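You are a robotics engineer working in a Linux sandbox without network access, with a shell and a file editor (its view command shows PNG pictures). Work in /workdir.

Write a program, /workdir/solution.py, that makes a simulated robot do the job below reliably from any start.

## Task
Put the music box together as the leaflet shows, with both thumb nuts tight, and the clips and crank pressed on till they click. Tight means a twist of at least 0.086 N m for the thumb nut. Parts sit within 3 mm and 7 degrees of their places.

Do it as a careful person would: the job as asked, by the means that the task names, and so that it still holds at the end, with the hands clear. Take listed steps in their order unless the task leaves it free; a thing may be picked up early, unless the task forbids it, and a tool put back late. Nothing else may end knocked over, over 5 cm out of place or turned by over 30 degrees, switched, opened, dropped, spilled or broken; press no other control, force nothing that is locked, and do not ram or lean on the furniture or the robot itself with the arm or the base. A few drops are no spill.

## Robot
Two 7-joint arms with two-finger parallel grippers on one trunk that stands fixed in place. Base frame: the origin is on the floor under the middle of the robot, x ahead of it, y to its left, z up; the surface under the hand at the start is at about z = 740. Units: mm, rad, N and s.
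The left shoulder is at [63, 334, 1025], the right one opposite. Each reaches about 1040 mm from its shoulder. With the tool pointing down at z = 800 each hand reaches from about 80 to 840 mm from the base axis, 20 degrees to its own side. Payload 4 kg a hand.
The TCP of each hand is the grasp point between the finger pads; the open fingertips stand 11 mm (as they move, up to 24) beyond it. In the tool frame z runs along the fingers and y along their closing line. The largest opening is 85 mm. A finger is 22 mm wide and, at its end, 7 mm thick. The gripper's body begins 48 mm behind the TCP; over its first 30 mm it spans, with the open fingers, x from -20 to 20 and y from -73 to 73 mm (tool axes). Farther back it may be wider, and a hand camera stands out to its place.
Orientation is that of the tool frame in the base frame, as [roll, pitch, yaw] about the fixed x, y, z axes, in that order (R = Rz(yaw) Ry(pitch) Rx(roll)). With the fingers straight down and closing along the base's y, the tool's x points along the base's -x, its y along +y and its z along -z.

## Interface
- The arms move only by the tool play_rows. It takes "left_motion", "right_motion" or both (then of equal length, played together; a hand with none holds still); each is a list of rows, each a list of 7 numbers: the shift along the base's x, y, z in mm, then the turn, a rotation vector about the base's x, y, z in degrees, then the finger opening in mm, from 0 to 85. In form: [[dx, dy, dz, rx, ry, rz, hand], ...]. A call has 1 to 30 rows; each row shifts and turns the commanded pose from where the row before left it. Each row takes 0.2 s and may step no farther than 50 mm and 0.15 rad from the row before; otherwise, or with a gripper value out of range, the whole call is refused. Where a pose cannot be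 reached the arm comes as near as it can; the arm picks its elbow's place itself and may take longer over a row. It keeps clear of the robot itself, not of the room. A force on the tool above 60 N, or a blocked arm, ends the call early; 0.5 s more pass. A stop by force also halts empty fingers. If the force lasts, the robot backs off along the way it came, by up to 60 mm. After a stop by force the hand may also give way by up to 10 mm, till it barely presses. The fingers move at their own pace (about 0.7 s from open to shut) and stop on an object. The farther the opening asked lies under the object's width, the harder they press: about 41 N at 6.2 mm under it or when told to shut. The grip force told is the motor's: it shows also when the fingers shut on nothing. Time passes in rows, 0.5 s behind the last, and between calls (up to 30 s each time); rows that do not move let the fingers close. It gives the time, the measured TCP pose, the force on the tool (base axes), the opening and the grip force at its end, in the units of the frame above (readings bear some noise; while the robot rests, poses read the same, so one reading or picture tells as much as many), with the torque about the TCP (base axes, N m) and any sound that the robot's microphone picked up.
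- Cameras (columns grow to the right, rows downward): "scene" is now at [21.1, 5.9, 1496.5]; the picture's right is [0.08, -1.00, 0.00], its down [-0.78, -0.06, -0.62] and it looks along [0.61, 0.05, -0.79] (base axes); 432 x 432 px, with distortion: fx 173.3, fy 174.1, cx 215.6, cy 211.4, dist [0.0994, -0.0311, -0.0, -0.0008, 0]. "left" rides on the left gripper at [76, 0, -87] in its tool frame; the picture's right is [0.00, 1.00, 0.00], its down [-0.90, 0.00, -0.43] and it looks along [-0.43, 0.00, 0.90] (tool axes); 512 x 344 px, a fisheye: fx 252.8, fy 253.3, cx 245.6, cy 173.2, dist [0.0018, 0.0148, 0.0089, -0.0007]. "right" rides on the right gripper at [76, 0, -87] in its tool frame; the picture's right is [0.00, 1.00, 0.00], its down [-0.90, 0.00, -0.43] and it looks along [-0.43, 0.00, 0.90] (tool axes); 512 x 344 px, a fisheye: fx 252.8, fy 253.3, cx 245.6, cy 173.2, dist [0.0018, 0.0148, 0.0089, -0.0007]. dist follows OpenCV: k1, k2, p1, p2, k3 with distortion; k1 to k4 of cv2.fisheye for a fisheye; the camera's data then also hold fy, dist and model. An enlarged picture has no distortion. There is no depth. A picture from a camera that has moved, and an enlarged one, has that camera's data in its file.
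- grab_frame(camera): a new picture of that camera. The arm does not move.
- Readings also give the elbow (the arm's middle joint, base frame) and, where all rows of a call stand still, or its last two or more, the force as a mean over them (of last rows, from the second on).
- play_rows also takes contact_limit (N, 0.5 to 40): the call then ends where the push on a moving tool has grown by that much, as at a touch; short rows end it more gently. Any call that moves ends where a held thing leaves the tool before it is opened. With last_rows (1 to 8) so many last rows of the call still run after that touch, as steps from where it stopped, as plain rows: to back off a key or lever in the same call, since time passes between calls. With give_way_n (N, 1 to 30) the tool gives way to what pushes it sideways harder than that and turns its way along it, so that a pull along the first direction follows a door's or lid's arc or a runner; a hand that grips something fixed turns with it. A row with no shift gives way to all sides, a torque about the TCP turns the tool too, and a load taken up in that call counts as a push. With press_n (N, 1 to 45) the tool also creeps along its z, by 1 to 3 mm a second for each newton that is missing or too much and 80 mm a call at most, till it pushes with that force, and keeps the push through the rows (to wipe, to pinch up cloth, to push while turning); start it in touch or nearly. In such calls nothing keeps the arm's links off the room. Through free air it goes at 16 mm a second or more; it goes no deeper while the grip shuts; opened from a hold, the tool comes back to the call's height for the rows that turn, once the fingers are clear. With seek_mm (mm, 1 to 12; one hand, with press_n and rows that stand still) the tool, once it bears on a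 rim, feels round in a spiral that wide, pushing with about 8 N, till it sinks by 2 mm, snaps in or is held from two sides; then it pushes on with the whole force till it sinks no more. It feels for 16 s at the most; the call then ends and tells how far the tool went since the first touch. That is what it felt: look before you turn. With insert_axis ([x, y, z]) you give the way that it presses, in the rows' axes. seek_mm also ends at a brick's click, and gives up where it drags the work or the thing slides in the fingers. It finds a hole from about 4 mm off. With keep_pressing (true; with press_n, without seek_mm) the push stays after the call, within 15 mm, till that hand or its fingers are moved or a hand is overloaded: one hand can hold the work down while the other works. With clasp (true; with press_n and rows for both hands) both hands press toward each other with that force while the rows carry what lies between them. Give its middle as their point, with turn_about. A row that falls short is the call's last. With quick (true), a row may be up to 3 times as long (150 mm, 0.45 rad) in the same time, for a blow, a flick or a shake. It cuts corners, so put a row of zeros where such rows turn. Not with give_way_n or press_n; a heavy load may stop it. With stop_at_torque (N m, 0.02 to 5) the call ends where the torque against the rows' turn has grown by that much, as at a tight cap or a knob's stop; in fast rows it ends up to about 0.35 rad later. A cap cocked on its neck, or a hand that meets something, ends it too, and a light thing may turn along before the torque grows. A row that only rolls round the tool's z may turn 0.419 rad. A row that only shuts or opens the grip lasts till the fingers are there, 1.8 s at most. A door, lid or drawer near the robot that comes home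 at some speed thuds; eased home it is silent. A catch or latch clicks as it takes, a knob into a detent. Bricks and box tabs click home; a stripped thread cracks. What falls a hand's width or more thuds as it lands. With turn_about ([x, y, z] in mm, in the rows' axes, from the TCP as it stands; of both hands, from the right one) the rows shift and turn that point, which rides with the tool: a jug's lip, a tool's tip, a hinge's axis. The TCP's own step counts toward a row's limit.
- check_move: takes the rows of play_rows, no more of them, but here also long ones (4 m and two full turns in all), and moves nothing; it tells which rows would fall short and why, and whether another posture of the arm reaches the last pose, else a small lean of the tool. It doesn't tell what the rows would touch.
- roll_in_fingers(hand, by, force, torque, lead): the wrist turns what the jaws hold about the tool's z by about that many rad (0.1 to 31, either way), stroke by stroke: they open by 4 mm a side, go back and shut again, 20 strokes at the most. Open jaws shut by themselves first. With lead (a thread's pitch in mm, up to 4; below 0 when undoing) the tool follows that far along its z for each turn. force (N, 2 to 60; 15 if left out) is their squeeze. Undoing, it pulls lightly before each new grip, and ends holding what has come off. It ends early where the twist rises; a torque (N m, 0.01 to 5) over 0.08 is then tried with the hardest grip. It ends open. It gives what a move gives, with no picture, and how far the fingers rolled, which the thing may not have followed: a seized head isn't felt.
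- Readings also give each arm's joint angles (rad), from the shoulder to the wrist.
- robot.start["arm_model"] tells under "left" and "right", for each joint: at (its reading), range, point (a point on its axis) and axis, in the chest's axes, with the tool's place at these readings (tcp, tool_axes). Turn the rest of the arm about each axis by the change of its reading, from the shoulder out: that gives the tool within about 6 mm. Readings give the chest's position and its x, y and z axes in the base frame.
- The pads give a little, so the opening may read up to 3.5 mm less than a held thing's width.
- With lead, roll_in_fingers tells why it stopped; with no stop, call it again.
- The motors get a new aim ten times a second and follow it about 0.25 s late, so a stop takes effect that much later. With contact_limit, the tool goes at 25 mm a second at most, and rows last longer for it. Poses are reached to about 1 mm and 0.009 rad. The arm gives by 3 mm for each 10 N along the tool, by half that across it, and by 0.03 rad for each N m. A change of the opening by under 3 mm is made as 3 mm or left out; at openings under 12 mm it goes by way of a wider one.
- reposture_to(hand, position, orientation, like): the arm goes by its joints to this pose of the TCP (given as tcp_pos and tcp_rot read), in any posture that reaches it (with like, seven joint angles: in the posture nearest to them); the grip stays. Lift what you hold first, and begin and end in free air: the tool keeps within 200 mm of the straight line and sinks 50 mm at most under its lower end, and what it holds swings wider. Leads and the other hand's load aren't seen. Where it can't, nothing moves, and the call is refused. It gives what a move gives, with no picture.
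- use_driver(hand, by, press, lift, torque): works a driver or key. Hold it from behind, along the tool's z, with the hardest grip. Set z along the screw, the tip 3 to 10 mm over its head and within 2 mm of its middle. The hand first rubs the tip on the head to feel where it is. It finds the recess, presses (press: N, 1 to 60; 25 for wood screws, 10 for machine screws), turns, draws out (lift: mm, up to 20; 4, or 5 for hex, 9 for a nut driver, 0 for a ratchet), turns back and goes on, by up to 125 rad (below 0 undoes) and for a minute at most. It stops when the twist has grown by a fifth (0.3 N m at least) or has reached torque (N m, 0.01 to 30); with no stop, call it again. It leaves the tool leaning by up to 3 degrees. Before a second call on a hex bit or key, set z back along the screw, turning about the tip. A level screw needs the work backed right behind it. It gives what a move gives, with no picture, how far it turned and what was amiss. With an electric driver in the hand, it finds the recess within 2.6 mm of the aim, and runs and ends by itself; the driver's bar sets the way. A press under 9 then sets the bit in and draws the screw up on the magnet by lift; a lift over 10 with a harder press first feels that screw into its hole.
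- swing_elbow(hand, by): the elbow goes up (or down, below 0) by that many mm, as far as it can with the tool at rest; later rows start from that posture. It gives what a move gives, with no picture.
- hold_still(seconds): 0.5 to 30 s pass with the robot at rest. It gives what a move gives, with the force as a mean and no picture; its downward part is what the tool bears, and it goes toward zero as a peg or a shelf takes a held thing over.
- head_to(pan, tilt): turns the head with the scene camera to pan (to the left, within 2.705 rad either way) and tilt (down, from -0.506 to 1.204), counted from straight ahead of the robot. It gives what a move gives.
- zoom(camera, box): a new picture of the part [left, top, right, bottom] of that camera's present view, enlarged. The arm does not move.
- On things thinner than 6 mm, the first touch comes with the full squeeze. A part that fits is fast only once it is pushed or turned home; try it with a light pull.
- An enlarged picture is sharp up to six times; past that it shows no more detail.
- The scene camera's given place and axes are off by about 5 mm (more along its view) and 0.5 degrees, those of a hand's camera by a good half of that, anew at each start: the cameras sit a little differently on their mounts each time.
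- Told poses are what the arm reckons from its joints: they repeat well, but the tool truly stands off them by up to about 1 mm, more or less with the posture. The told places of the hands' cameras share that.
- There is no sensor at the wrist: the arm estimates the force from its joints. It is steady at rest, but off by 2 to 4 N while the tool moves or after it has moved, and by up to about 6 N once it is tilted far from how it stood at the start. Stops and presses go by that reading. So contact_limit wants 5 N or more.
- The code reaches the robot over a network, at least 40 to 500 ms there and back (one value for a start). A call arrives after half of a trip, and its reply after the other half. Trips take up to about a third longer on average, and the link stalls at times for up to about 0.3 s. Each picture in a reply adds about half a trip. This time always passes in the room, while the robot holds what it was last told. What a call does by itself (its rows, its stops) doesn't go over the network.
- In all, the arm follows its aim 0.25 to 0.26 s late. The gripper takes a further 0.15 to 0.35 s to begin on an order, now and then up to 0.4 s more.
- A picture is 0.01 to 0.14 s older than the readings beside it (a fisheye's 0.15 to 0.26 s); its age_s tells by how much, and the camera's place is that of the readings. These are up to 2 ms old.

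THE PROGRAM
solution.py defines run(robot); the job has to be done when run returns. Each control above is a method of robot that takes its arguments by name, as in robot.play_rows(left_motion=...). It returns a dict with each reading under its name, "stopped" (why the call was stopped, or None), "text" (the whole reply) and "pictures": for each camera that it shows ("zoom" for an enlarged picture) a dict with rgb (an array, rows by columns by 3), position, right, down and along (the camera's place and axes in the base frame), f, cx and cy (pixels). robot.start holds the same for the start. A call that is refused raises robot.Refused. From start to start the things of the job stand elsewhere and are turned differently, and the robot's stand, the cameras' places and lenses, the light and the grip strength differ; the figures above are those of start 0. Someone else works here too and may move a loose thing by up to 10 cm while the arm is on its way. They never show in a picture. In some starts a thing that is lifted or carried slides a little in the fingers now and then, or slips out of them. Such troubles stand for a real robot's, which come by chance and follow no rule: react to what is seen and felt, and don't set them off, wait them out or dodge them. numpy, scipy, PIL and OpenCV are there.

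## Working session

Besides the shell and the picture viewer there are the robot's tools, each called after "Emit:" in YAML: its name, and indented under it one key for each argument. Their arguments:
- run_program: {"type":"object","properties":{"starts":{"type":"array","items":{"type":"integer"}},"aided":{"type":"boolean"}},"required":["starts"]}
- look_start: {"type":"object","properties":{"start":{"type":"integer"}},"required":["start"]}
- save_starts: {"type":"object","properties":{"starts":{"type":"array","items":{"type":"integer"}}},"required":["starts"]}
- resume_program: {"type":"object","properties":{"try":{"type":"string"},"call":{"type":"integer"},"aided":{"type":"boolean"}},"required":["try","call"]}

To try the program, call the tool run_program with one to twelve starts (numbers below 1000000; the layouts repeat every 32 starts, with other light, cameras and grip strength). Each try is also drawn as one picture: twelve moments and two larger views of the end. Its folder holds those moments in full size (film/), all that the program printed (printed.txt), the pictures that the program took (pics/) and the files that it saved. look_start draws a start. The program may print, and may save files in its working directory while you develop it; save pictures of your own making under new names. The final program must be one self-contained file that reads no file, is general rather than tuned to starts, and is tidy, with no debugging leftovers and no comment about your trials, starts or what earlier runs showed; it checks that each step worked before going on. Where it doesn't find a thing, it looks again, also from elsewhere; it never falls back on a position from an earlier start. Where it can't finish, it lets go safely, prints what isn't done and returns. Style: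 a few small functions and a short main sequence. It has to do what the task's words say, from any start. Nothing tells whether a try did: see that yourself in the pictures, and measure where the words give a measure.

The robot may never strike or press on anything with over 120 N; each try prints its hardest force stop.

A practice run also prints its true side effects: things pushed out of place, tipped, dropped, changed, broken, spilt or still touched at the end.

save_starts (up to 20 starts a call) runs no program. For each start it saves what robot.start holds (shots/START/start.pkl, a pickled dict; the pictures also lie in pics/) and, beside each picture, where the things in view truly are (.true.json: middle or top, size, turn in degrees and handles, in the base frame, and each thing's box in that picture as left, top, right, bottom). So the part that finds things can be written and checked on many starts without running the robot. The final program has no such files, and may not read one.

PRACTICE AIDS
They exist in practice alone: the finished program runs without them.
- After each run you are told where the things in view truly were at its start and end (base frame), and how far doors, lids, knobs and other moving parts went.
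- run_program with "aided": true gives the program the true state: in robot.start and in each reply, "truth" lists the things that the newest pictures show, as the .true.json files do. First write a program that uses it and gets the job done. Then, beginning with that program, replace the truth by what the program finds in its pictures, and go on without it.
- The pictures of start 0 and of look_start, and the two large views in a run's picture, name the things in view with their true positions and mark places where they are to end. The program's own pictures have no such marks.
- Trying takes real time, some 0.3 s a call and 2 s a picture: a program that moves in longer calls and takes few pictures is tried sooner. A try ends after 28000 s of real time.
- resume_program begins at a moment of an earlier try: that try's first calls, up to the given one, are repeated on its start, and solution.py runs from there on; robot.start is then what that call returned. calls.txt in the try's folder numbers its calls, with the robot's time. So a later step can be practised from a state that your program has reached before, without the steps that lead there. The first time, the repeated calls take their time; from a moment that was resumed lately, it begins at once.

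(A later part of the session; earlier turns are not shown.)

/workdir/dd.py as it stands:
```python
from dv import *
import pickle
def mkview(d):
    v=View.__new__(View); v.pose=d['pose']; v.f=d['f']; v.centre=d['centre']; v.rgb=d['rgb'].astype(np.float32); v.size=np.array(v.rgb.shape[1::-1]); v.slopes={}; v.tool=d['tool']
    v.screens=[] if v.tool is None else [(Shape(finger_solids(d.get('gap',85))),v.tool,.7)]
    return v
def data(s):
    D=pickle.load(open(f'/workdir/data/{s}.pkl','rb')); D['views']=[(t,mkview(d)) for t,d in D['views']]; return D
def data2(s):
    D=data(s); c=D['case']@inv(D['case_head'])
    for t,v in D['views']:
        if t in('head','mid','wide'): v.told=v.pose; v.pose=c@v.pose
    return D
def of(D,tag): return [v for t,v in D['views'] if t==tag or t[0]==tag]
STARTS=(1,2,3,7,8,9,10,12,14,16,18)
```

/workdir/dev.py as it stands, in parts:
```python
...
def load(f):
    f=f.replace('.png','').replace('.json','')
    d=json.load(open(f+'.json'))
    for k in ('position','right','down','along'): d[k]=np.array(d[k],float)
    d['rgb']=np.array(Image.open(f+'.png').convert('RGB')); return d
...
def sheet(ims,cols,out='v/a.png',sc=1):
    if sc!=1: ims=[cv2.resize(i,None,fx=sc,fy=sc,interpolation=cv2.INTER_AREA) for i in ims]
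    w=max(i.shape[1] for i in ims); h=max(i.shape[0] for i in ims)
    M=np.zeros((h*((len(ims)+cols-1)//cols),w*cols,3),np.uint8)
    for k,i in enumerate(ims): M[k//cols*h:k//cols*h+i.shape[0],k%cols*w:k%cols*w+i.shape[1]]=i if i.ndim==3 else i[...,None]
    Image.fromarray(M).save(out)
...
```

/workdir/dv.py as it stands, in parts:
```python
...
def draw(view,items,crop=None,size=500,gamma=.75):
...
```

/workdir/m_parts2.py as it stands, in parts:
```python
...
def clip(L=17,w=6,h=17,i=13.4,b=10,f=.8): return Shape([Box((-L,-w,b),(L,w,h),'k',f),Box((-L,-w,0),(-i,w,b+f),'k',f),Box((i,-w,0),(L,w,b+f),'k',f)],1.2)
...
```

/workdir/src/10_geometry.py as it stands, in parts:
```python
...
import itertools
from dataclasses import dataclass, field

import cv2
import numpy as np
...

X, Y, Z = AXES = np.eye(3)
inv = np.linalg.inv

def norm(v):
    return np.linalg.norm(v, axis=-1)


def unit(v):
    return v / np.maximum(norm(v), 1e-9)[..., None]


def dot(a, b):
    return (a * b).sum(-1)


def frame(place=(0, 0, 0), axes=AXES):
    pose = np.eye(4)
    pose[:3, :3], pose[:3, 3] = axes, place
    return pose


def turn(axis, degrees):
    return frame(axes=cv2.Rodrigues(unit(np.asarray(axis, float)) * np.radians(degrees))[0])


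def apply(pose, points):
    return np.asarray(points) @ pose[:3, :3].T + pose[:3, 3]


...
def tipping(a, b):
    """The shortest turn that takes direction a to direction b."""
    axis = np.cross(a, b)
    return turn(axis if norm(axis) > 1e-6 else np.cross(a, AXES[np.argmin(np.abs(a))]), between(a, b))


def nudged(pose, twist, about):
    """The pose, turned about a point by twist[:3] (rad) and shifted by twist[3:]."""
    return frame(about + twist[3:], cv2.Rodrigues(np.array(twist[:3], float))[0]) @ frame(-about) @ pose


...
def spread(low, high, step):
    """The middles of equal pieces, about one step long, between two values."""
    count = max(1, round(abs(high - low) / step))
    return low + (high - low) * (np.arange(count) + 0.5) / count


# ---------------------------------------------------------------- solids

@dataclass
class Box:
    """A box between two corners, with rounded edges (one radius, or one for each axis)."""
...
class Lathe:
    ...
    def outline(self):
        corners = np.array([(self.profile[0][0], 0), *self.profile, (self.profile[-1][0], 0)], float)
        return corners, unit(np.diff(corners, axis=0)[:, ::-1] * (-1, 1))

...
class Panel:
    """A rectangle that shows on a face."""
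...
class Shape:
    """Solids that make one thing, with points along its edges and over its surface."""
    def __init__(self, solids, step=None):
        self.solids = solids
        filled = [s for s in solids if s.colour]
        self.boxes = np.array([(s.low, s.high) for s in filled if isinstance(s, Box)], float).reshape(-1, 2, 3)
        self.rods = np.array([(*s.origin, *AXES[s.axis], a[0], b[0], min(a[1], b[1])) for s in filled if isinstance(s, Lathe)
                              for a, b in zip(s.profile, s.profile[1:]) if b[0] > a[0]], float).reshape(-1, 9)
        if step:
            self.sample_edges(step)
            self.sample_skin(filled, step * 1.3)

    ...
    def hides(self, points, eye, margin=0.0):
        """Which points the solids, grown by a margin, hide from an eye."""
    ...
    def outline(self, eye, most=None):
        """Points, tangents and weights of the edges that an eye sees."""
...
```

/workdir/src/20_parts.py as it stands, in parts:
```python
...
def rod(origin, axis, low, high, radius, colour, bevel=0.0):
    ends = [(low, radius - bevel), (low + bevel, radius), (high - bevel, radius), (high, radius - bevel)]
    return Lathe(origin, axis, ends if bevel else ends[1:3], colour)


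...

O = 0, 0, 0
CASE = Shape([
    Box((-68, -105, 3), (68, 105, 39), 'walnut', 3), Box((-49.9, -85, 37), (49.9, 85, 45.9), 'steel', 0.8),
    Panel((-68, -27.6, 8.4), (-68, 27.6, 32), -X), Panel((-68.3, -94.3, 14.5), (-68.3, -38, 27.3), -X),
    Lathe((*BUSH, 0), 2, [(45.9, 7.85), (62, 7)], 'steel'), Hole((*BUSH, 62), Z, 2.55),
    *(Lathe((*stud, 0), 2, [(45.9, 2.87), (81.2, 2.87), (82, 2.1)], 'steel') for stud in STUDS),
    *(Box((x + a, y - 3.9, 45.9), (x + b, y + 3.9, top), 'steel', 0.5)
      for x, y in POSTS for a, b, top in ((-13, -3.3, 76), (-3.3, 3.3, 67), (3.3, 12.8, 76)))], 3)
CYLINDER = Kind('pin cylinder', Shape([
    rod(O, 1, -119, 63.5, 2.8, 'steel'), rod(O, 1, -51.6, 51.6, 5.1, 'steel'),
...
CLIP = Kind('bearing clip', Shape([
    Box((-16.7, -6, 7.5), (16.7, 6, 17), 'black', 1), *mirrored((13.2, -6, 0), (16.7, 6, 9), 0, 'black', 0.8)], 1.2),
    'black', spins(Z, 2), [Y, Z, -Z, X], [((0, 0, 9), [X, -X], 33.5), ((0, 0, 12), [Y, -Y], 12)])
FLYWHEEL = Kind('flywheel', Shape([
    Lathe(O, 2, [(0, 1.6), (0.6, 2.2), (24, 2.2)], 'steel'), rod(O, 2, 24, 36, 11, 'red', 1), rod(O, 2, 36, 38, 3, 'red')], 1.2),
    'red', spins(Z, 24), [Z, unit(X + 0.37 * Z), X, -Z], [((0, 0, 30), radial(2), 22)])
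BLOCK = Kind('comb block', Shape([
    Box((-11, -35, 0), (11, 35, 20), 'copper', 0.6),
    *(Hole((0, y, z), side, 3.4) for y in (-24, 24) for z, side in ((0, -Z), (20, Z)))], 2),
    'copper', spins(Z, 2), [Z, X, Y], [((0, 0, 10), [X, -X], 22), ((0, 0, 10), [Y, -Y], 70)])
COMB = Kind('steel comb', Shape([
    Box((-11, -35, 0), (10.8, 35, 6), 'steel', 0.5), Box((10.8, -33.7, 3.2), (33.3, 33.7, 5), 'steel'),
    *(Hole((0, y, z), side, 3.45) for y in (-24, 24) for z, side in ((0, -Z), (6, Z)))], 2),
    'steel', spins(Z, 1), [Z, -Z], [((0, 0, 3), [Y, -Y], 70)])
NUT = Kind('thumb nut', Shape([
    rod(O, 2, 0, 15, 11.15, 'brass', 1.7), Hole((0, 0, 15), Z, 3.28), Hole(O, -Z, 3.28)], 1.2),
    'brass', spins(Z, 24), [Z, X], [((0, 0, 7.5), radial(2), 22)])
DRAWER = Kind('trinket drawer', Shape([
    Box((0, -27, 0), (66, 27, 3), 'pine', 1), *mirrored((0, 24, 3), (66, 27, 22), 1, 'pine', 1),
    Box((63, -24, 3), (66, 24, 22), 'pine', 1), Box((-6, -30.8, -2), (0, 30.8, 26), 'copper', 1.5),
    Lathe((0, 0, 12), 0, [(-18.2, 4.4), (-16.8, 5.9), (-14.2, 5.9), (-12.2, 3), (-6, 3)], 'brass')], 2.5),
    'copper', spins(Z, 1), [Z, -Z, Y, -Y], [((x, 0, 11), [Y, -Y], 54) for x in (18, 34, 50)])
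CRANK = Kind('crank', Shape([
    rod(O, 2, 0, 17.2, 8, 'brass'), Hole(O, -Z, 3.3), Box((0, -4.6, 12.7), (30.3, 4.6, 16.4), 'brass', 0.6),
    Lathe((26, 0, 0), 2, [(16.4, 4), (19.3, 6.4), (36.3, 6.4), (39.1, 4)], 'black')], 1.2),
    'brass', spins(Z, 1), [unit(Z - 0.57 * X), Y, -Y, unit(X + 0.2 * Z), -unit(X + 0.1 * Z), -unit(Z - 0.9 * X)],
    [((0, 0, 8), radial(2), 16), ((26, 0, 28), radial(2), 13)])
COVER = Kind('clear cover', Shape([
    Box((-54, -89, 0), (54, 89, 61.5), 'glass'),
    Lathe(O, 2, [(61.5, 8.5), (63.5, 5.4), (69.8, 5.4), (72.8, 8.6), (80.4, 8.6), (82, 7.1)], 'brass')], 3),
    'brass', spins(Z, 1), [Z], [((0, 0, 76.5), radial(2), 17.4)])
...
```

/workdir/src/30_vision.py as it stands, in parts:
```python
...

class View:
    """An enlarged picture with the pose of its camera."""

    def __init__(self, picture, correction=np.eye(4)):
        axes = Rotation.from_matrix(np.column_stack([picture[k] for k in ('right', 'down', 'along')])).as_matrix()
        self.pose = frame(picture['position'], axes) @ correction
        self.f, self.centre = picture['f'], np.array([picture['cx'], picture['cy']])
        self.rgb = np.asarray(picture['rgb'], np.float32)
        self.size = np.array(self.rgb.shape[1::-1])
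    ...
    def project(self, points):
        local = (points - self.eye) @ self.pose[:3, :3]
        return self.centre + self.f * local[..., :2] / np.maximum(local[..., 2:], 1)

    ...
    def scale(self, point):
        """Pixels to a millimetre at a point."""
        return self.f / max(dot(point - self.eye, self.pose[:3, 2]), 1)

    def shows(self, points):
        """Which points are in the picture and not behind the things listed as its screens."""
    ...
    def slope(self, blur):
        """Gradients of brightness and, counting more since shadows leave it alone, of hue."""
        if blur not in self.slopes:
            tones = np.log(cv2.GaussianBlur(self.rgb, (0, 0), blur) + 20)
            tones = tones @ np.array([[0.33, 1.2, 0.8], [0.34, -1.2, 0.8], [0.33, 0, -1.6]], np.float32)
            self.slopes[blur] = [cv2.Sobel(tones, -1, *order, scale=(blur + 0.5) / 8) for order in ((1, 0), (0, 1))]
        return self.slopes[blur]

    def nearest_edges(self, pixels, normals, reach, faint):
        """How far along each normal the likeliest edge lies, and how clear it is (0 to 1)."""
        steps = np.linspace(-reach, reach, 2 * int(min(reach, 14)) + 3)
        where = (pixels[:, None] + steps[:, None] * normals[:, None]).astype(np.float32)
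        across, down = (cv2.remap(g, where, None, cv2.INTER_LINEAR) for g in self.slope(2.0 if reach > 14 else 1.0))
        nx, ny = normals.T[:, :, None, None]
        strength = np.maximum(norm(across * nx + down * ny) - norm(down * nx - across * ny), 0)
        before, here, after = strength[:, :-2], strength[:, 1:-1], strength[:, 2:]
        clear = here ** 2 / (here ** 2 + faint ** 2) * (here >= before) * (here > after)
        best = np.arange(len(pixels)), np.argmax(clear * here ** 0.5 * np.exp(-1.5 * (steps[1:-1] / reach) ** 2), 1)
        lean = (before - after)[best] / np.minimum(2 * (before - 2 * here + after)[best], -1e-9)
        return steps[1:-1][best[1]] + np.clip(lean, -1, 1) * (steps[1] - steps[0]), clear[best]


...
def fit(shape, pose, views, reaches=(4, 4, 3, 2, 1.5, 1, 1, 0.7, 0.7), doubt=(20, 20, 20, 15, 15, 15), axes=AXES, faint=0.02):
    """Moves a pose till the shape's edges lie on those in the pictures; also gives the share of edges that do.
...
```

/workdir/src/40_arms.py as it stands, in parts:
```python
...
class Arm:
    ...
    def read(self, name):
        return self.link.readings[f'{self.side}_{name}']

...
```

```bash
cd /workdir
python3 - <<'E'
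import re
p='src/10_geometry.py'; s=open(p).read()
s=s.replace("from dataclasses import dataclass, field\n","from dataclasses import dataclass, field\nfrom functools import cached_property\n")
s=s.replace('''def frame(place=(0, 0, 0), axes=AXES):
    pose = np.eye(4)
    pose[:3, :3], pose[:3, 3] = axes, place
    return pose


def turn(axis, degrees):
    return frame(axes=cv2.Rodrigues(unit(np.asarray(axis, float)) * np.radians(degrees))[0])


def apply(pose, points):
    return np.asarray(points) @ pose[:3, :3].T + pose[:3, 3]
''','''def frame(place=O, axes=AXES):
    pose = np.zeros((*np.broadcast_shapes(np.shape(place)[:-1], np.shape(axes)[:-2]), 4, 4))
    pose[..., :3, :3], pose[..., :3, 3], pose[..., 3, 3] = axes, place, 1
    return pose


def turn(axis, degrees):
    return frame(axes=Rotation.from_rotvec(unit(np.asarray(axis, float)) * np.radians(degrees)[..., None]).as_matrix())


def apply(pose, points):
    """Points moved by a pose, or by each of many poses."""
    if np.ndim(points) == 1:
        return pose[..., :3, :3] @ points + pose[..., :3, 3]
    return points @ pose[..., :3, :3].swapaxes(-1, -2) + pose[..., None, :3, 3]
''')
s=s.replace("X, Y, Z = AXES = np.eye(3)\n","O = np.zeros(3)\nX, Y, Z = AXES = np.eye(3)\nRANDOM = np.random.default_rng(0)\n")
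s=s.replace('''    return frame(about + twist[3:], cv2.Rodrigues(np.array(twist[:3], float))[0]) @ frame(-about) @ pose''',
'''    return frame(about + twist[..., 3:], Rotation.from_rotvec(twist[..., :3]).as_matrix()) @ frame(-about) @ pose''')
s=s.replace('''# ---------------------------------------------------------------- solids
''','''def directions(count):
    """Directions spread evenly over the sphere."""
    height, angle = spread(-1, 1, 2 / count), np.pi * (3 - 5 ** 0.5) * np.arange(count)
    return np.c_[np.sqrt(1 - height ** 2)[:, None] * np.c_[np.cos(angle), np.sin(angle)], height]


def drawn(weights, count):
    """Indices drawn evenly by weight."""
    return np.searchsorted(np.cumsum(weights), spread(0, 1, 1 / count) * np.sum(weights))


# ---------------------------------------------------------------- solids

SIGHTS = directions(160)

''')
s=s.rstrip()+'''

    def aspect(self, index):
        """What shows from one of the sights: points on edges, a step along them, beside the shape, on it; its colours."""
        if index not in self.aspects:
            sight = SIGHTS[index]
            eye = self.middle + 600 * sight
            points, tangents, weights = self.outline(eye, 400)
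            across = np.cross(tangents, sight)
            edges = drawn(weights * norm(across), SAMPLES)
            beside = np.vstack([points + side * (2 + self.radius / 25) * unit(across) for side in (1, -1)])
            beside = beside[drawn(~self.hides(beside + 0.5 * (beside - eye), eye, 1.5), SAMPLES)]
            skin, normals, colours = (column[::len(column) // 900 + 1] for column in self.skin)
            shown = drawn(np.maximum(normals @ sight, 0) * ~self.hides(skin + 0.2 * normals, eye), SAMPLES)
            self.aspects[index] = (np.vstack([points[edges], points[edges] + tangents[edges], beside, skin[shown]]),
                                   [list(COLOURS).index(colour) for colour in colours[shown]])
        return self.aspects[index]


'''
s=s.replace("        self.solids = solids\n","        self.solids, self.aspects = solids, {}\n")
s=s.replace("SIGHTS = directions(160)\n","SIGHTS = directions(160)\nSAMPLES = 48\n")
open(p,'w').write(s)
p='src/20_parts.py'; s=open(p).read()
s=s.replace("O = 0, 0, 0\n","")
s=s.replace("Box((63, -24, 3), (66, 24, 22), 'pine', 1), Box","Box((0, -24, 3), (3, 24, 22), 'pine', 1), Box((63, -24, 3), (66, 24, 22), 'pine', 1),\n    Box")
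s=s.replace("CYLINDER = Kind","""BOARD = Shape([
    Box((-205, -420, -8), (115, 420, 0), 'mat'), Panel((-199, -414, 0), (109, 414, 0), Z),
    Box((-155, -205, 0), (-125, -175, 14), 'pine'), rod((-125, -275, 0), 2, 0, 10, 2.8, 'pine'),
    Box((-137, -375, 0), (-87, -335, 3), 'pine'), *(Box((-157, y, 0), (-108, y + 8, 8), 'pine') for y in (194, 218)),
    *(Box((x, y, 0), (x + 11, y + 8, 28), 'pine') for x in (40, 59) for y in (270, 382))], 5)
CYLINDER = Kind""")
open(p,'w').write(s)
p='src/30_vision.py'; s=open(p).read()
s=s.replace('''    def nearest_edges(''','''    def ridges(self, blur, faint):
        """Edge directions at twice their angle, about 1 long on an edge and fading beside it."""
        if (blur, faint) not in self.slopes:
            across, down = self.slope(1.0)
            ridges = np.dstack([dot(down, down) - dot(across, across), -2 * dot(across, down)])
            ridges /= cv2.dilate(norm(ridges), np.ones((5, 5)))[..., None] + faint ** 2
            self.slopes[blur, faint] = cv2.GaussianBlur(ridges, (0, 0), blur) * np.hypot(blur / 1.2, 1)
        return self.slopes[blur, faint]

    def nearest_edges(''')
s=s.replace("class View:","COLOURS = dict.fromkeys('mat wood pine walnut steel brass copper red black glass'.split())\n\n\nclass View:")
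s=s.rstrip()+'''


def likeness(shape, poses, view, blur, faint):
    """How well each of many poses explains a picture: by edges, and by colours."""
    sights = np.einsum('nji,nj->ni', poses[:, :3, :3], view.eye - apply(poses, shape.middle))
    used, which = np.unique(np.argmax(sights @ SIGHTS.T, 1), return_inverse=True)
    points, colours = (np.array(column)[which] for column in zip(*map(shape.aspect, used)))
    local = apply((inv(view.pose) @ poses).astype(np.float32), points.astype(np.float32))
    pixels = (local[..., :2] / local[..., 2:] * view.f + view.centre).astype(np.float32)
    edges, ahead, beside, skin = np.split(pixels, 4, 1)
    dx, dy = np.moveaxis(ahead - edges, -1, 0)
    pixels_blur = round(max(blur * view.scale(apply(poses[0], shape.middle)), 1))
    ridges = cv2.remap(view.ridges(pixels_blur, faint), edges, None, cv2.INTER_NEAREST)
    along = (ridges[..., 0] * (dx * dx - dy * dy) + ridges[..., 1] * 2 * dx * dy) / (dx * dx + dy * dy + 1e-9)
    return np.clip(along, 0, 1).mean(1)


def search(shape, poses, views, doubt, faint=0.02, blurs=(2, 2, 1.4, 1, 0.7)):
    """Lets the likeliest of many poses climb by random steps; gives them, the best first."""
    def rate(poses, blur):
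        return sum(likeness(shape, poses, view, blur, faint) for view in views) / len(views)

    poses = poses[np.argsort(-rate(poses, blurs[0]))]
    for stage, blur in enumerate(blurs):
        poses = poses[:int(120 * 0.65 ** stage)]
        twists = RANDOM.normal(size=(len(poses), 40, 6)) * np.r_[np.radians(doubt[:3]), doubt[3:]] * 0.7 ** stage
        twists[:, 0] = 0
        tries = np.repeat(poses, 40, 0)
        tries = nudged(tries, twists.reshape(-1, 6), apply(tries, shape.middle))
        scores = rate(tries, blur).reshape(-1, 40)
        order = np.argsort(-scores.max(1))
        poses = tries[40 * order + scores.argmax(1)[order]]
    return poses, scores.max()


'''
open(p,'w').write(s)
E
cat > gt.py <<'E'
# ground truth poses by edge search around the true centre
from dd import *
import time
KINDS={k.name:k for k in (CYLINDER,CLIP,FLYWHEEL,BLOCK,COMB,NUT,DRAWER,CRANK,COVER)}
GT={}
for s in STARTS:
    D=data2(s); K=D['case']; GT[s]=[]; t0=time.time(); print(s,end=' ')
    for t in D['truth']:
        if t['name'] not in KINDS: continue
        k=KINDS[t['name']]; V=[v for g,v in D['views'] if g==(t['name'],tuple(t['centre']))]; faint=.008 if k is COVER else .02
        if not V: continue
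        if k in(CYLINDER,COMB): P=[K@frame((55,330,24) if k is CYLINDER else (-140,210,8))]
        else:
            n=4000
            R=frame(axes=Rotation.random(n).as_matrix()) if k in(CLIP,CRANK,NUT) else turn(Z,RANDOM.uniform(0,360,n))@turn(RANDOM.normal(size=(n,3)),RANDOM.normal(size=n)*6)
            P,_=search(k.shape,frame(t['centre']+RANDOM.normal(size=(n,3)))@R@frame(-k.shape.middle),V,np.r_[[150/k.shape.radius]*3,1,1,1],faint)
        p,sc=max((fit(k.shape,p,V,(2,1.5,1,1,.7,.7),doubt=(10,10,10,5,5,3),faint=faint) for p in P[:6]),key=lambda f:f[1])
        GT[s].append((k.name,tuple(t['centre']),p,sc)); print(k.name[-4:],'%.2f/%.0f'%(sc,norm(apply(p,k.shape.middle)-t['centre'])),end=' ')
    print('%.0fs'%(time.time()-t0),flush=True)
pickle.dump(GT,open('data/gt.pkl','wb'))
E
time python3 gt.py
```

```text
1 nder 0.57/1 lock 0.94/1 comb 0.88/0 heel 0.90/1 awer 0.76/1 over 0.86/2 clip 0.86/2 clip 0.80/1  nut 0.44/1  nut 0.46/2 rank 0.81/2 5s
2 nder 0.65/3 lock 0.94/1 comb 0.88/2 heel 0.88/1 awer 0.74/1 over 0.87/1 clip 0.88/1 clip 0.86/2  nut 0.48/2  nut 0.45/2 rank 0.79/2 4s
3 nder 0.64/3 lock 0.91/1 comb 0.85/1 heel 0.90/2 awer 0.74/1 over 0.91/1 clip 0.84/2 clip 0.84/2  nut 0.90/2  nut 0.46/7 rank 0.82/2 4s
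7 nder 0.54/1 lock 0.96/1 comb 0.85/1 heel 0.89/1 awer 0.79/1 over 0.82/2 clip 0.84/1 clip 0.79/1  nut 0.43/1  nut 0.91/1 rank 0.75/2 4s
8 nder 0.59/3 lock 0.92/1 comb 0.88/1 heel 0.85/2 awer 0.65/3 over 0.85/3 clip 0.81/1 clip 0.79/1  nut 0.49/1  nut 0.52/1 rank 0.77/2 4s
9 nder 0.56/1 lock 0.93/2 comb 0.82/1 heel 0.87/1 awer 0.67/1 over 0.87/1 clip 0.83/2 clip 0.79/1  nut 0.90/2  nut 0.90/2 rank 0.81/1 4s
10 nder 0.62/2 lock 0.95/2 comb 0.88/1 heel 0.88/1 awer 0.77/1 over 0.81/3 clip 0.86/1 clip 0.71/1  nut 0.48/3  nut 0.89/1 rank 0.78/2 4s
12 nder 0.55/2 lock 0.94/2 comb 0.86/1 heel 0.89/2 awer 0.57/2 over 0.85/2 clip 0.79/2 clip 0.85/2  nut 0.43/4  nut 0.40/3 rank 0.79/1 4s
14 nder 0.64/1 lock 0.92/0 comb 0.89/0 heel 0.86/1 awer 0.75/1 over 0.85/1 clip 0.82/1 clip 0.84/1  nut 0.47/2  nut 0.49/2 rank 0.81/2 4s
16 nder 0.55/2 lock 0.95/1 comb 0.84/1 heel 0.91/1 awer 0.71/1 over 0.86/1 clip 0.83/0 clip 0.83/0  nut 0.50/2  nut 0.89/1 rank 0.85/2 4s
18 nder 0.72/2 lock 0.90/1 comb 0.87/1 heel 0.87/2 awer 0.75/0 over 0.81/2 clip 0.90/1 clip 0.85/2  nut 0.48/1  nut 0.43/2 rank 0.83/2 4s
real	0m44.042s
user	1m20.563s
sys	0m0.599s
```

```bash
cd /workdir && export OMP_NUM_THREADS=1 OPENBLAS_NUM_THREADS=1 && python3 - <<'E'
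s=open('gt.py').read()
a=s.index("            n=4000"); b=s.index("        p,sc=max")
s=s[:a]+'''            n=1500; P=[]
            groups=[turn(Z,RANDOM.uniform(0,360,n))@turn(RANDOM.normal(size=(n,3)),RANDOM.normal(size=n)*8)@tipping(up,Z) for up in (k.ups if k in(CLIP,CRANK,NUT) else [Z])]
            if k in(CLIP,CRANK,NUT): groups.append(frame(axes=Rotation.random(n).as_matrix()))
            if k is NUT: groups.append(turn(Z,RANDOM.uniform(0,360,n))@turn(X,30))
            for R in groups:
                P+=list(search(k.shape,frame(t['centre']+RANDOM.normal(size=(n,3)))@R@frame(-k.shape.middle),V,np.r_[[100/k.shape.radius]*3,1,1,1],faint,(1.4,1,.7,.5))[0][:2])
'''+s[b:].replace("P[:6]","P")
open('gt.py','w').write(s)
E
time python3 gt.py
cat > t.py <<'E'
from dd import *
KINDS={k.name:k for k in (CYLINDER,CLIP,FLYWHEEL,BLOCK,COMB,NUT,DRAWER,CRANK,COVER)}
GT=pickle.load(open('data/gt.pkl','rb')); ims=[]
for s in STARTS:
    D=data2(s)
    for n,c,p,sc in GT[s]:
        if n in('bearing clip','thumb nut','crank'): ims.append(draw(of(D,(n,c))[0],[(KINDS[n].shape,p)],1.4,170))
sheet(ims,10)
E
python3 t.py
```

```text
1 nder 0.57/1 lock 0.94/1 comb 0.88/0 heel 0.90/1 awer 0.76/1 over 0.86/2 clip 0.86/2 clip 0.76/2  nut 0.87/1  nut 0.91/1 rank 0.81/2 7s
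2 nder 0.65/3 lock 0.94/1 comb 0.88/2 heel 0.88/1 awer 0.74/1 over 0.87/1 clip 0.87/1 clip 0.86/2  nut 0.89/2  nut 0.88/2 rank 0.79/2 6s
3 nder 0.64/3 lock 0.91/1 comb 0.85/1 heel 0.90/2 awer 0.74/1 over 0.91/1 clip 0.84/2 clip 0.85/2  nut 0.90/2  nut 0.87/2 rank 0.82/2 6s
7 nder 0.54/1 lock 0.96/1 comb 0.85/1 heel 0.90/1 awer 0.79/1 over 0.82/2 clip 0.84/1 clip 0.79/1  nut 0.90/1  nut 0.91/1 rank 0.75/2 6s
8 nder 0.59/3 lock 0.92/1 comb 0.88/1 heel 0.84/2 awer 0.70/3 over 0.85/3 clip 0.81/1 clip 0.79/1  nut 0.90/1  nut 0.89/1 rank 0.77/2 6s
9 nder 0.56/1 lock 0.93/2 comb 0.82/1 heel 0.87/1 awer 0.72/1 over 0.87/1 clip 0.83/2 clip 0.78/1  nut 0.91/2  nut 0.90/2 rank 0.81/1 6s
10 nder 0.62/2 lock 0.95/2 comb 0.88/1 heel 0.88/1 awer 0.75/1 over 0.81/3 clip 0.87/1 clip 0.76/1  nut 0.90/1  nut 0.89/1 rank 0.78/2 6s
12 nder 0.55/2 lock 0.94/2 comb 0.86/1 heel 0.88/2 awer 0.58/1 over 0.85/2 clip 0.79/2 clip 0.85/2  nut 0.89/2  nut 0.88/2 rank 0.79/1 6s
14 nder 0.64/1 lock 0.92/0 comb 0.89/0 heel 0.86/1 awer 0.75/1 over 0.85/1 clip 0.82/1 clip 0.84/1  nut 0.92/1  nut 0.91/0 rank 0.82/2 6s
16 nder 0.55/2 lock 0.95/1 comb 0.84/1 heel 0.91/1 awer 0.70/1 over 0.86/1 clip 0.83/1 clip 0.83/0  nut 0.91/0  nut 0.89/1 rank 0.84/2 6s
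18 nder 0.72/2 lock 0.90/1 comb 0.87/1 heel 0.88/2 awer 0.75/0 over 0.81/2 clip 0.90/1 clip 0.78/1  nut 0.91/1  nut 0.91/2 rank 0.83/2 6s
real	1m8.276s
user	1m8.014s
sys	0m1.151s
```

View /workdir/v/a.png

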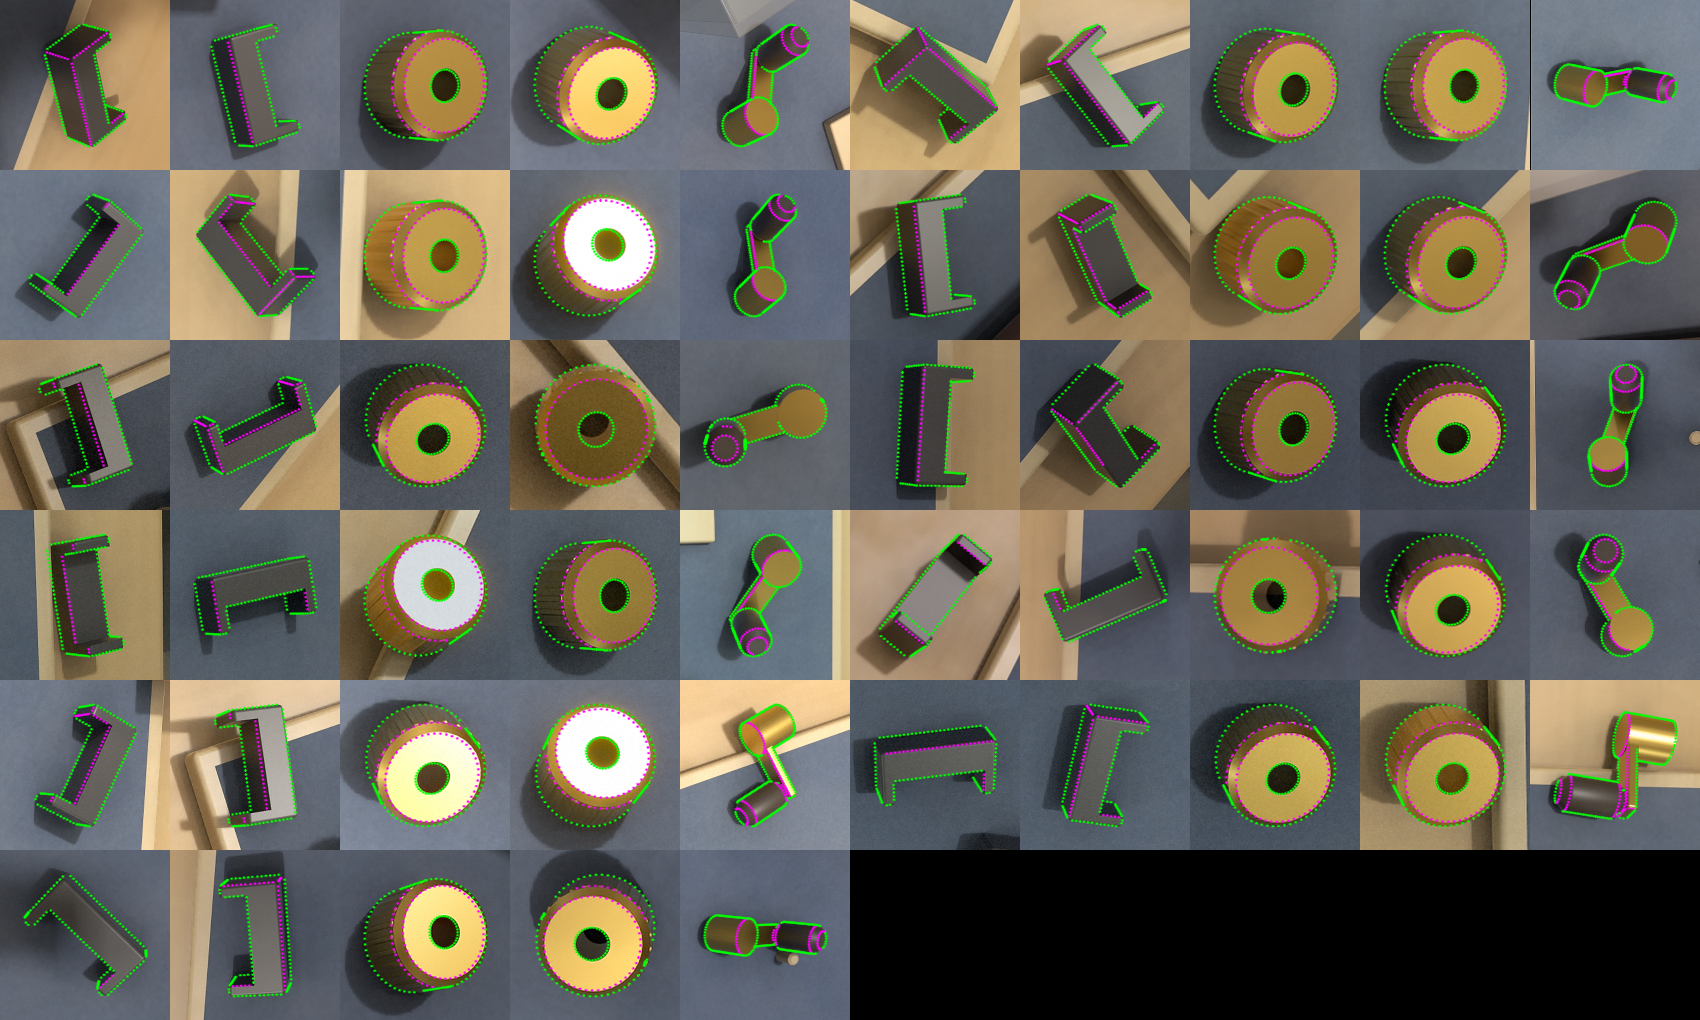

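```bash
cd /workdir && rm v/a.png; sed -i '1i import os; os.environ.setdefault("OPENBLAS_NUM_THREADS","1")' dev.py; cat >> dd.py <<'E'
KINDS={k.name:k for k in (CYLINDER,CLIP,FLYWHEEL,BLOCK,COMB,NUT,DRAWER,CRANK,COVER)}
GT=pickle.load(open('/workdir/data/gt.pkl','rb'))
E
cat > t.py <<'E'
from dd import *
cols=dict(mat=(60,90,255),wood=(200,160,110),pine=(255,255,255),walnut=(150,60,200),steel=(0,255,255),brass=(255,255,0),copper=(255,120,0),red=(255,0,0),black=(0,255,0))
def feat(rgb):
    l=np.log(rgb+8); return np.stack([l.mean(-1),l[...,0]-l[...,1],l[...,1]-l[...,2]],-1)
ims=[]
for tag in ('head','over'):
  A=np.zeros((600,600,3),np.uint8);B=A.copy();C=A.copy()
  for s in STARTS:
    D=data2(s); K=D['case']
    for v in of(D,tag):
        def at(p):
            u=v.project(p).round().astype(int); return v.rgb[u[:,1],u[:,0]]
        g=apply(K,np.c_[RANDOM.uniform(-195,105,900),RANDOM.uniform(-410,410,900),np.zeros(900)]); g=g[v.shows(g)]
        w=apply(K,np.c_[RANDOM.uniform(120,150,300),RANDOM.uniform(-410,410,300),np.zeros(300)-8]); w=w[v.shows(w)]
        ref=np.median(feat(at(g)),0); rw=np.median(feat(at(w)),0)
        if v is of(D,tag)[0]: print(tag,s,ref,rw-ref)
        P=[('mat',feat(at(g))-ref),('wood',feat(at(w))-ref)]
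        P=[(c,f[norm(f[:,1:]-np.median(f[:,1:],0))<.12]) for c,f in P]
        for sh,p in [(KINDS[n].shape,p) for n,c,p,sc in GT[s]]+[(CASE,K)]:
            pts,nr,cl=sh.skin; eye=apply(inv(p),v.eye); ok=(dot(nr,unit(eye-pts))>.6)&~sh.hides(pts+.2*nr,eye)&v.shows(apply(p,pts))
            for c in set(cl[ok])-{'glass'}:
                q=pts[ok&(cl==c)]; q=q[RANDOM.integers(0,len(q),25)]; P.append((c,feat(at(apply(p,q)))-ref))
        for c,f in P:
            for l,a,b in f:
                cv2.circle(A,(int(100+a*250),int(550-b*300)),1,cols[c],-1); cv2.circle(B,(int(250+l*170),int(550-b*300)),1,cols[c],-1); cv2.circle(C,(int(100+a*250),int(350-l*170)),1,cols[c],-1)
  for k in np.arange(-1.5,2.1,.25):
    for im,x,y in((A,100+k*250,550-k*300),(B,250+k*170,550-k*300),(C,100+k*250,350-k*170)):
        cv2.line(im,(int(x),0),(int(x),600),(60,60,60)); cv2.line(im,(0,int(y)),(600,int(y)),(60,60,60)); cv2.putText(im,'%.2f'%k,(int(x),595),0,.33,(255,255,255)); cv2.putText(im,'%.2f'%k,(0,int(y)),0,.33,(255,255,255))
  ims+=[A,B,C]
sheet(ims,3)
E
python3 t.py
```

```text
head 1 [ 4.52 -0.06 -0.13] [0.5  0.31 0.58]
head 2 [ 4.53 -0.09 -0.12] [0.47 0.32 0.58]
head 3 [ 4.54 -0.1  -0.15] [0.47 0.32 0.57]
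head 7 [ 4.23 -0.05 -0.11] [0.47 0.33 0.58]
head 8 [ 4.32 -0.07 -0.1 ] [0.48 0.33 0.58]
head 9 [ 4.26 -0.11 -0.19] [0.46 0.33 0.58]
head 10 [ 4.42 -0.08 -0.1 ] [0.48 0.32 0.58]
head 12 [ 4.33 -0.09 -0.15] [0.45 0.33 0.58]
head 14 [ 4.6  -0.06 -0.12] [0.43 0.31 0.57]
head 16 [ 4.31 -0.1  -0.16] [0.46 0.33 0.59]
head 18 [ 4.29 -0.15 -0.2 ] [0.51 0.33 0.58]
over 1 [ 4.38 -0.04 -0.13] [0.52 0.31 0.55]
over 2 [ 4.56 -0.09 -0.1 ] [0.5  0.31 0.55]
over 3 [ 4.59 -0.1  -0.13] [0.49 0.31 0.54]
over 7 [ 4.3  -0.08 -0.12] [0.48 0.32 0.55]
over 8 [ 4.39 -0.06 -0.1 ] [0.5  0.32 0.55]
over 9 [ 4.05 -0.08 -0.16] [0.49 0.33 0.56]
over 10 [ 4.33 -0.12 -0.12] [0.52 0.31 0.55]
over 12 [ 4.33 -0.06 -0.17] [0.47 0.33 0.56]
over 14 [ 4.58 -0.08 -0.12] [0.48 0.3  0.53]
over 16 [ 4.3  -0.13 -0.14] [0.5  0.32 0.55]
over 18 [ 4.32 -0.07 -0.14] [0.51 0.31 0.55]
```

View /workdir/v/a.png

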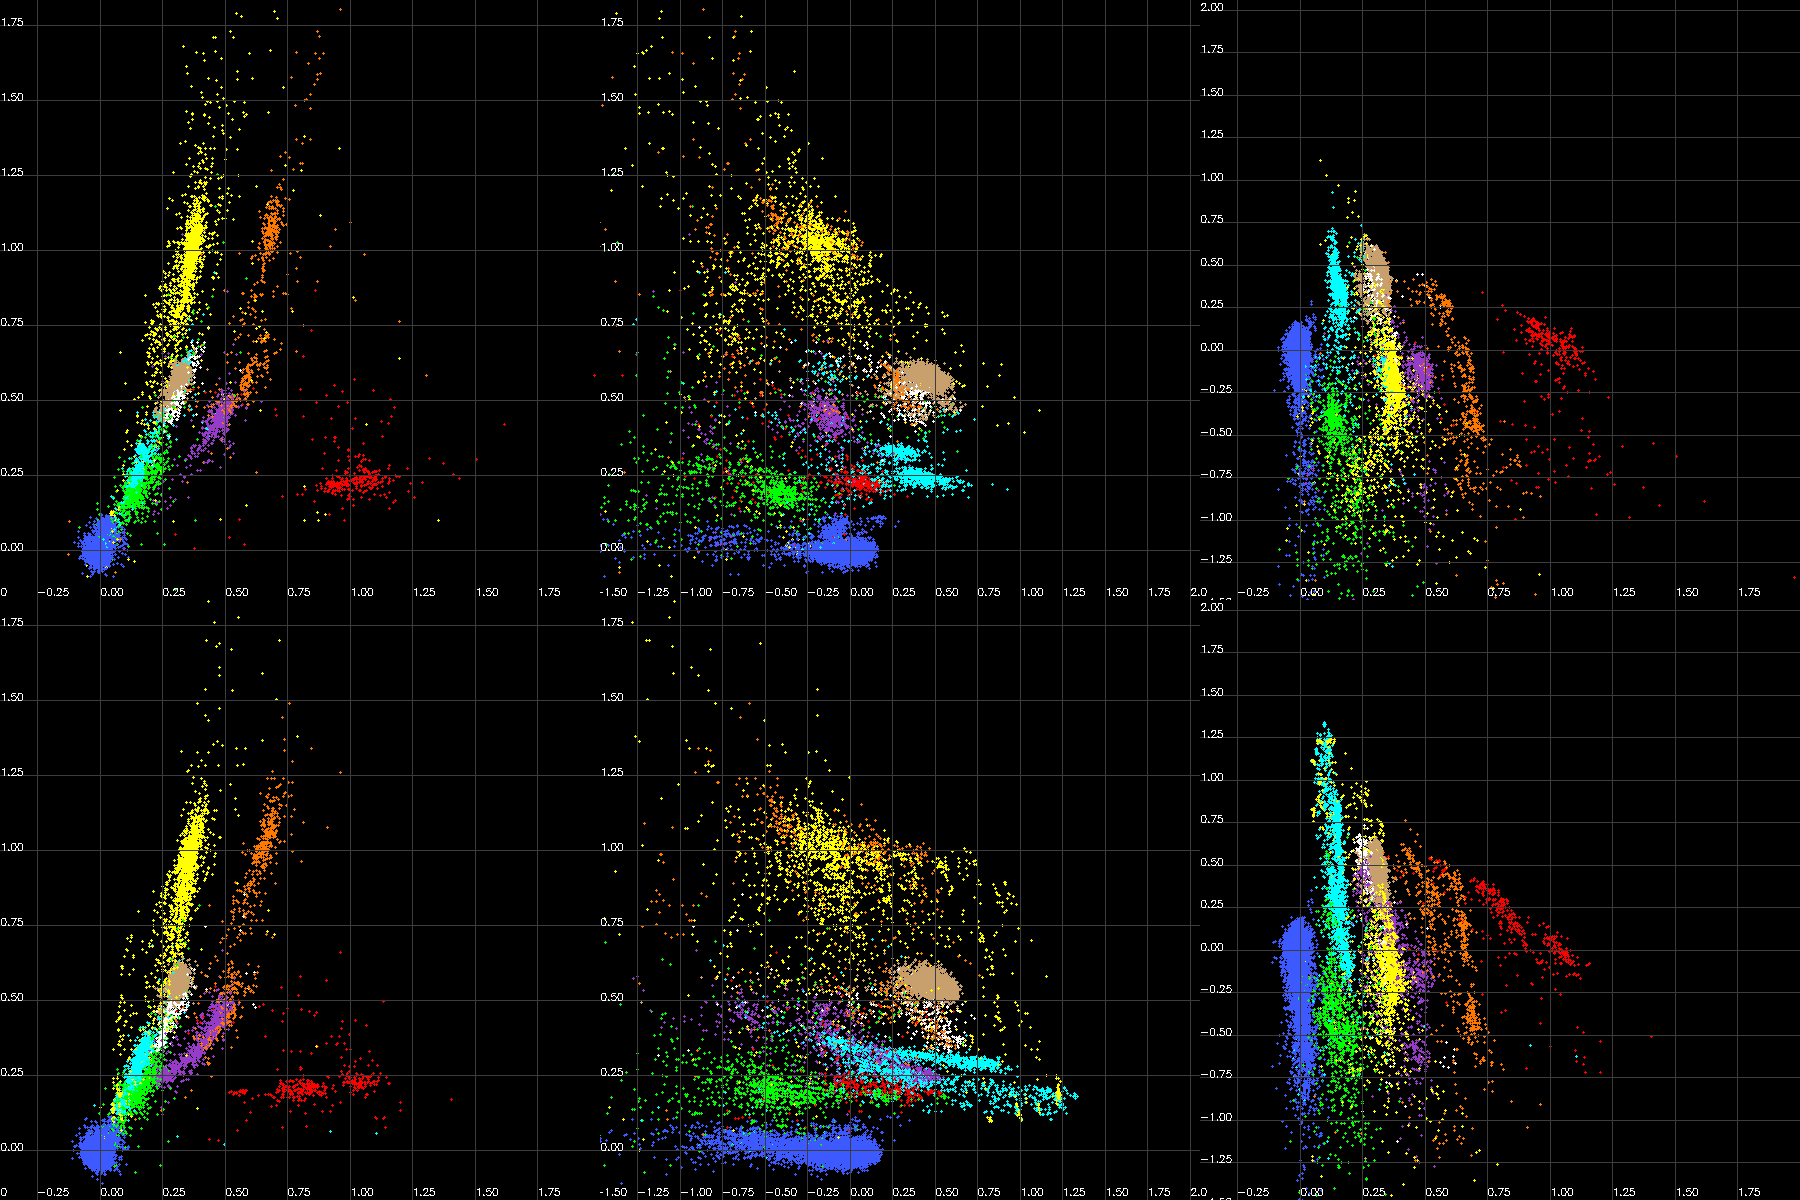

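```bash
cd /workdir && rm -f v/a.png; cat > t.py <<'E'
from dd import *
ims=[]
for s in STARTS:
    D=data2(s); v=of(D,'wide')[0]; ims.append(cv2.resize(v.rgb[40:340].astype(np.uint8),None,fx=1.2,fy=1.2))
    print(s,[(t['name'],(inv(D['case'])@frame(t['centre']))[:3,3],t['size'],t['yaw']) for t in D['truth'] if t['name'] not in KINDS and 'music box' not in t['name']])
sheet(ims,3)
E
python3 t.py
```

```text
1 []
2 []
3 []
7 []
8 []
9 []
10 []
12 []
14 []
16 []
18 []
```

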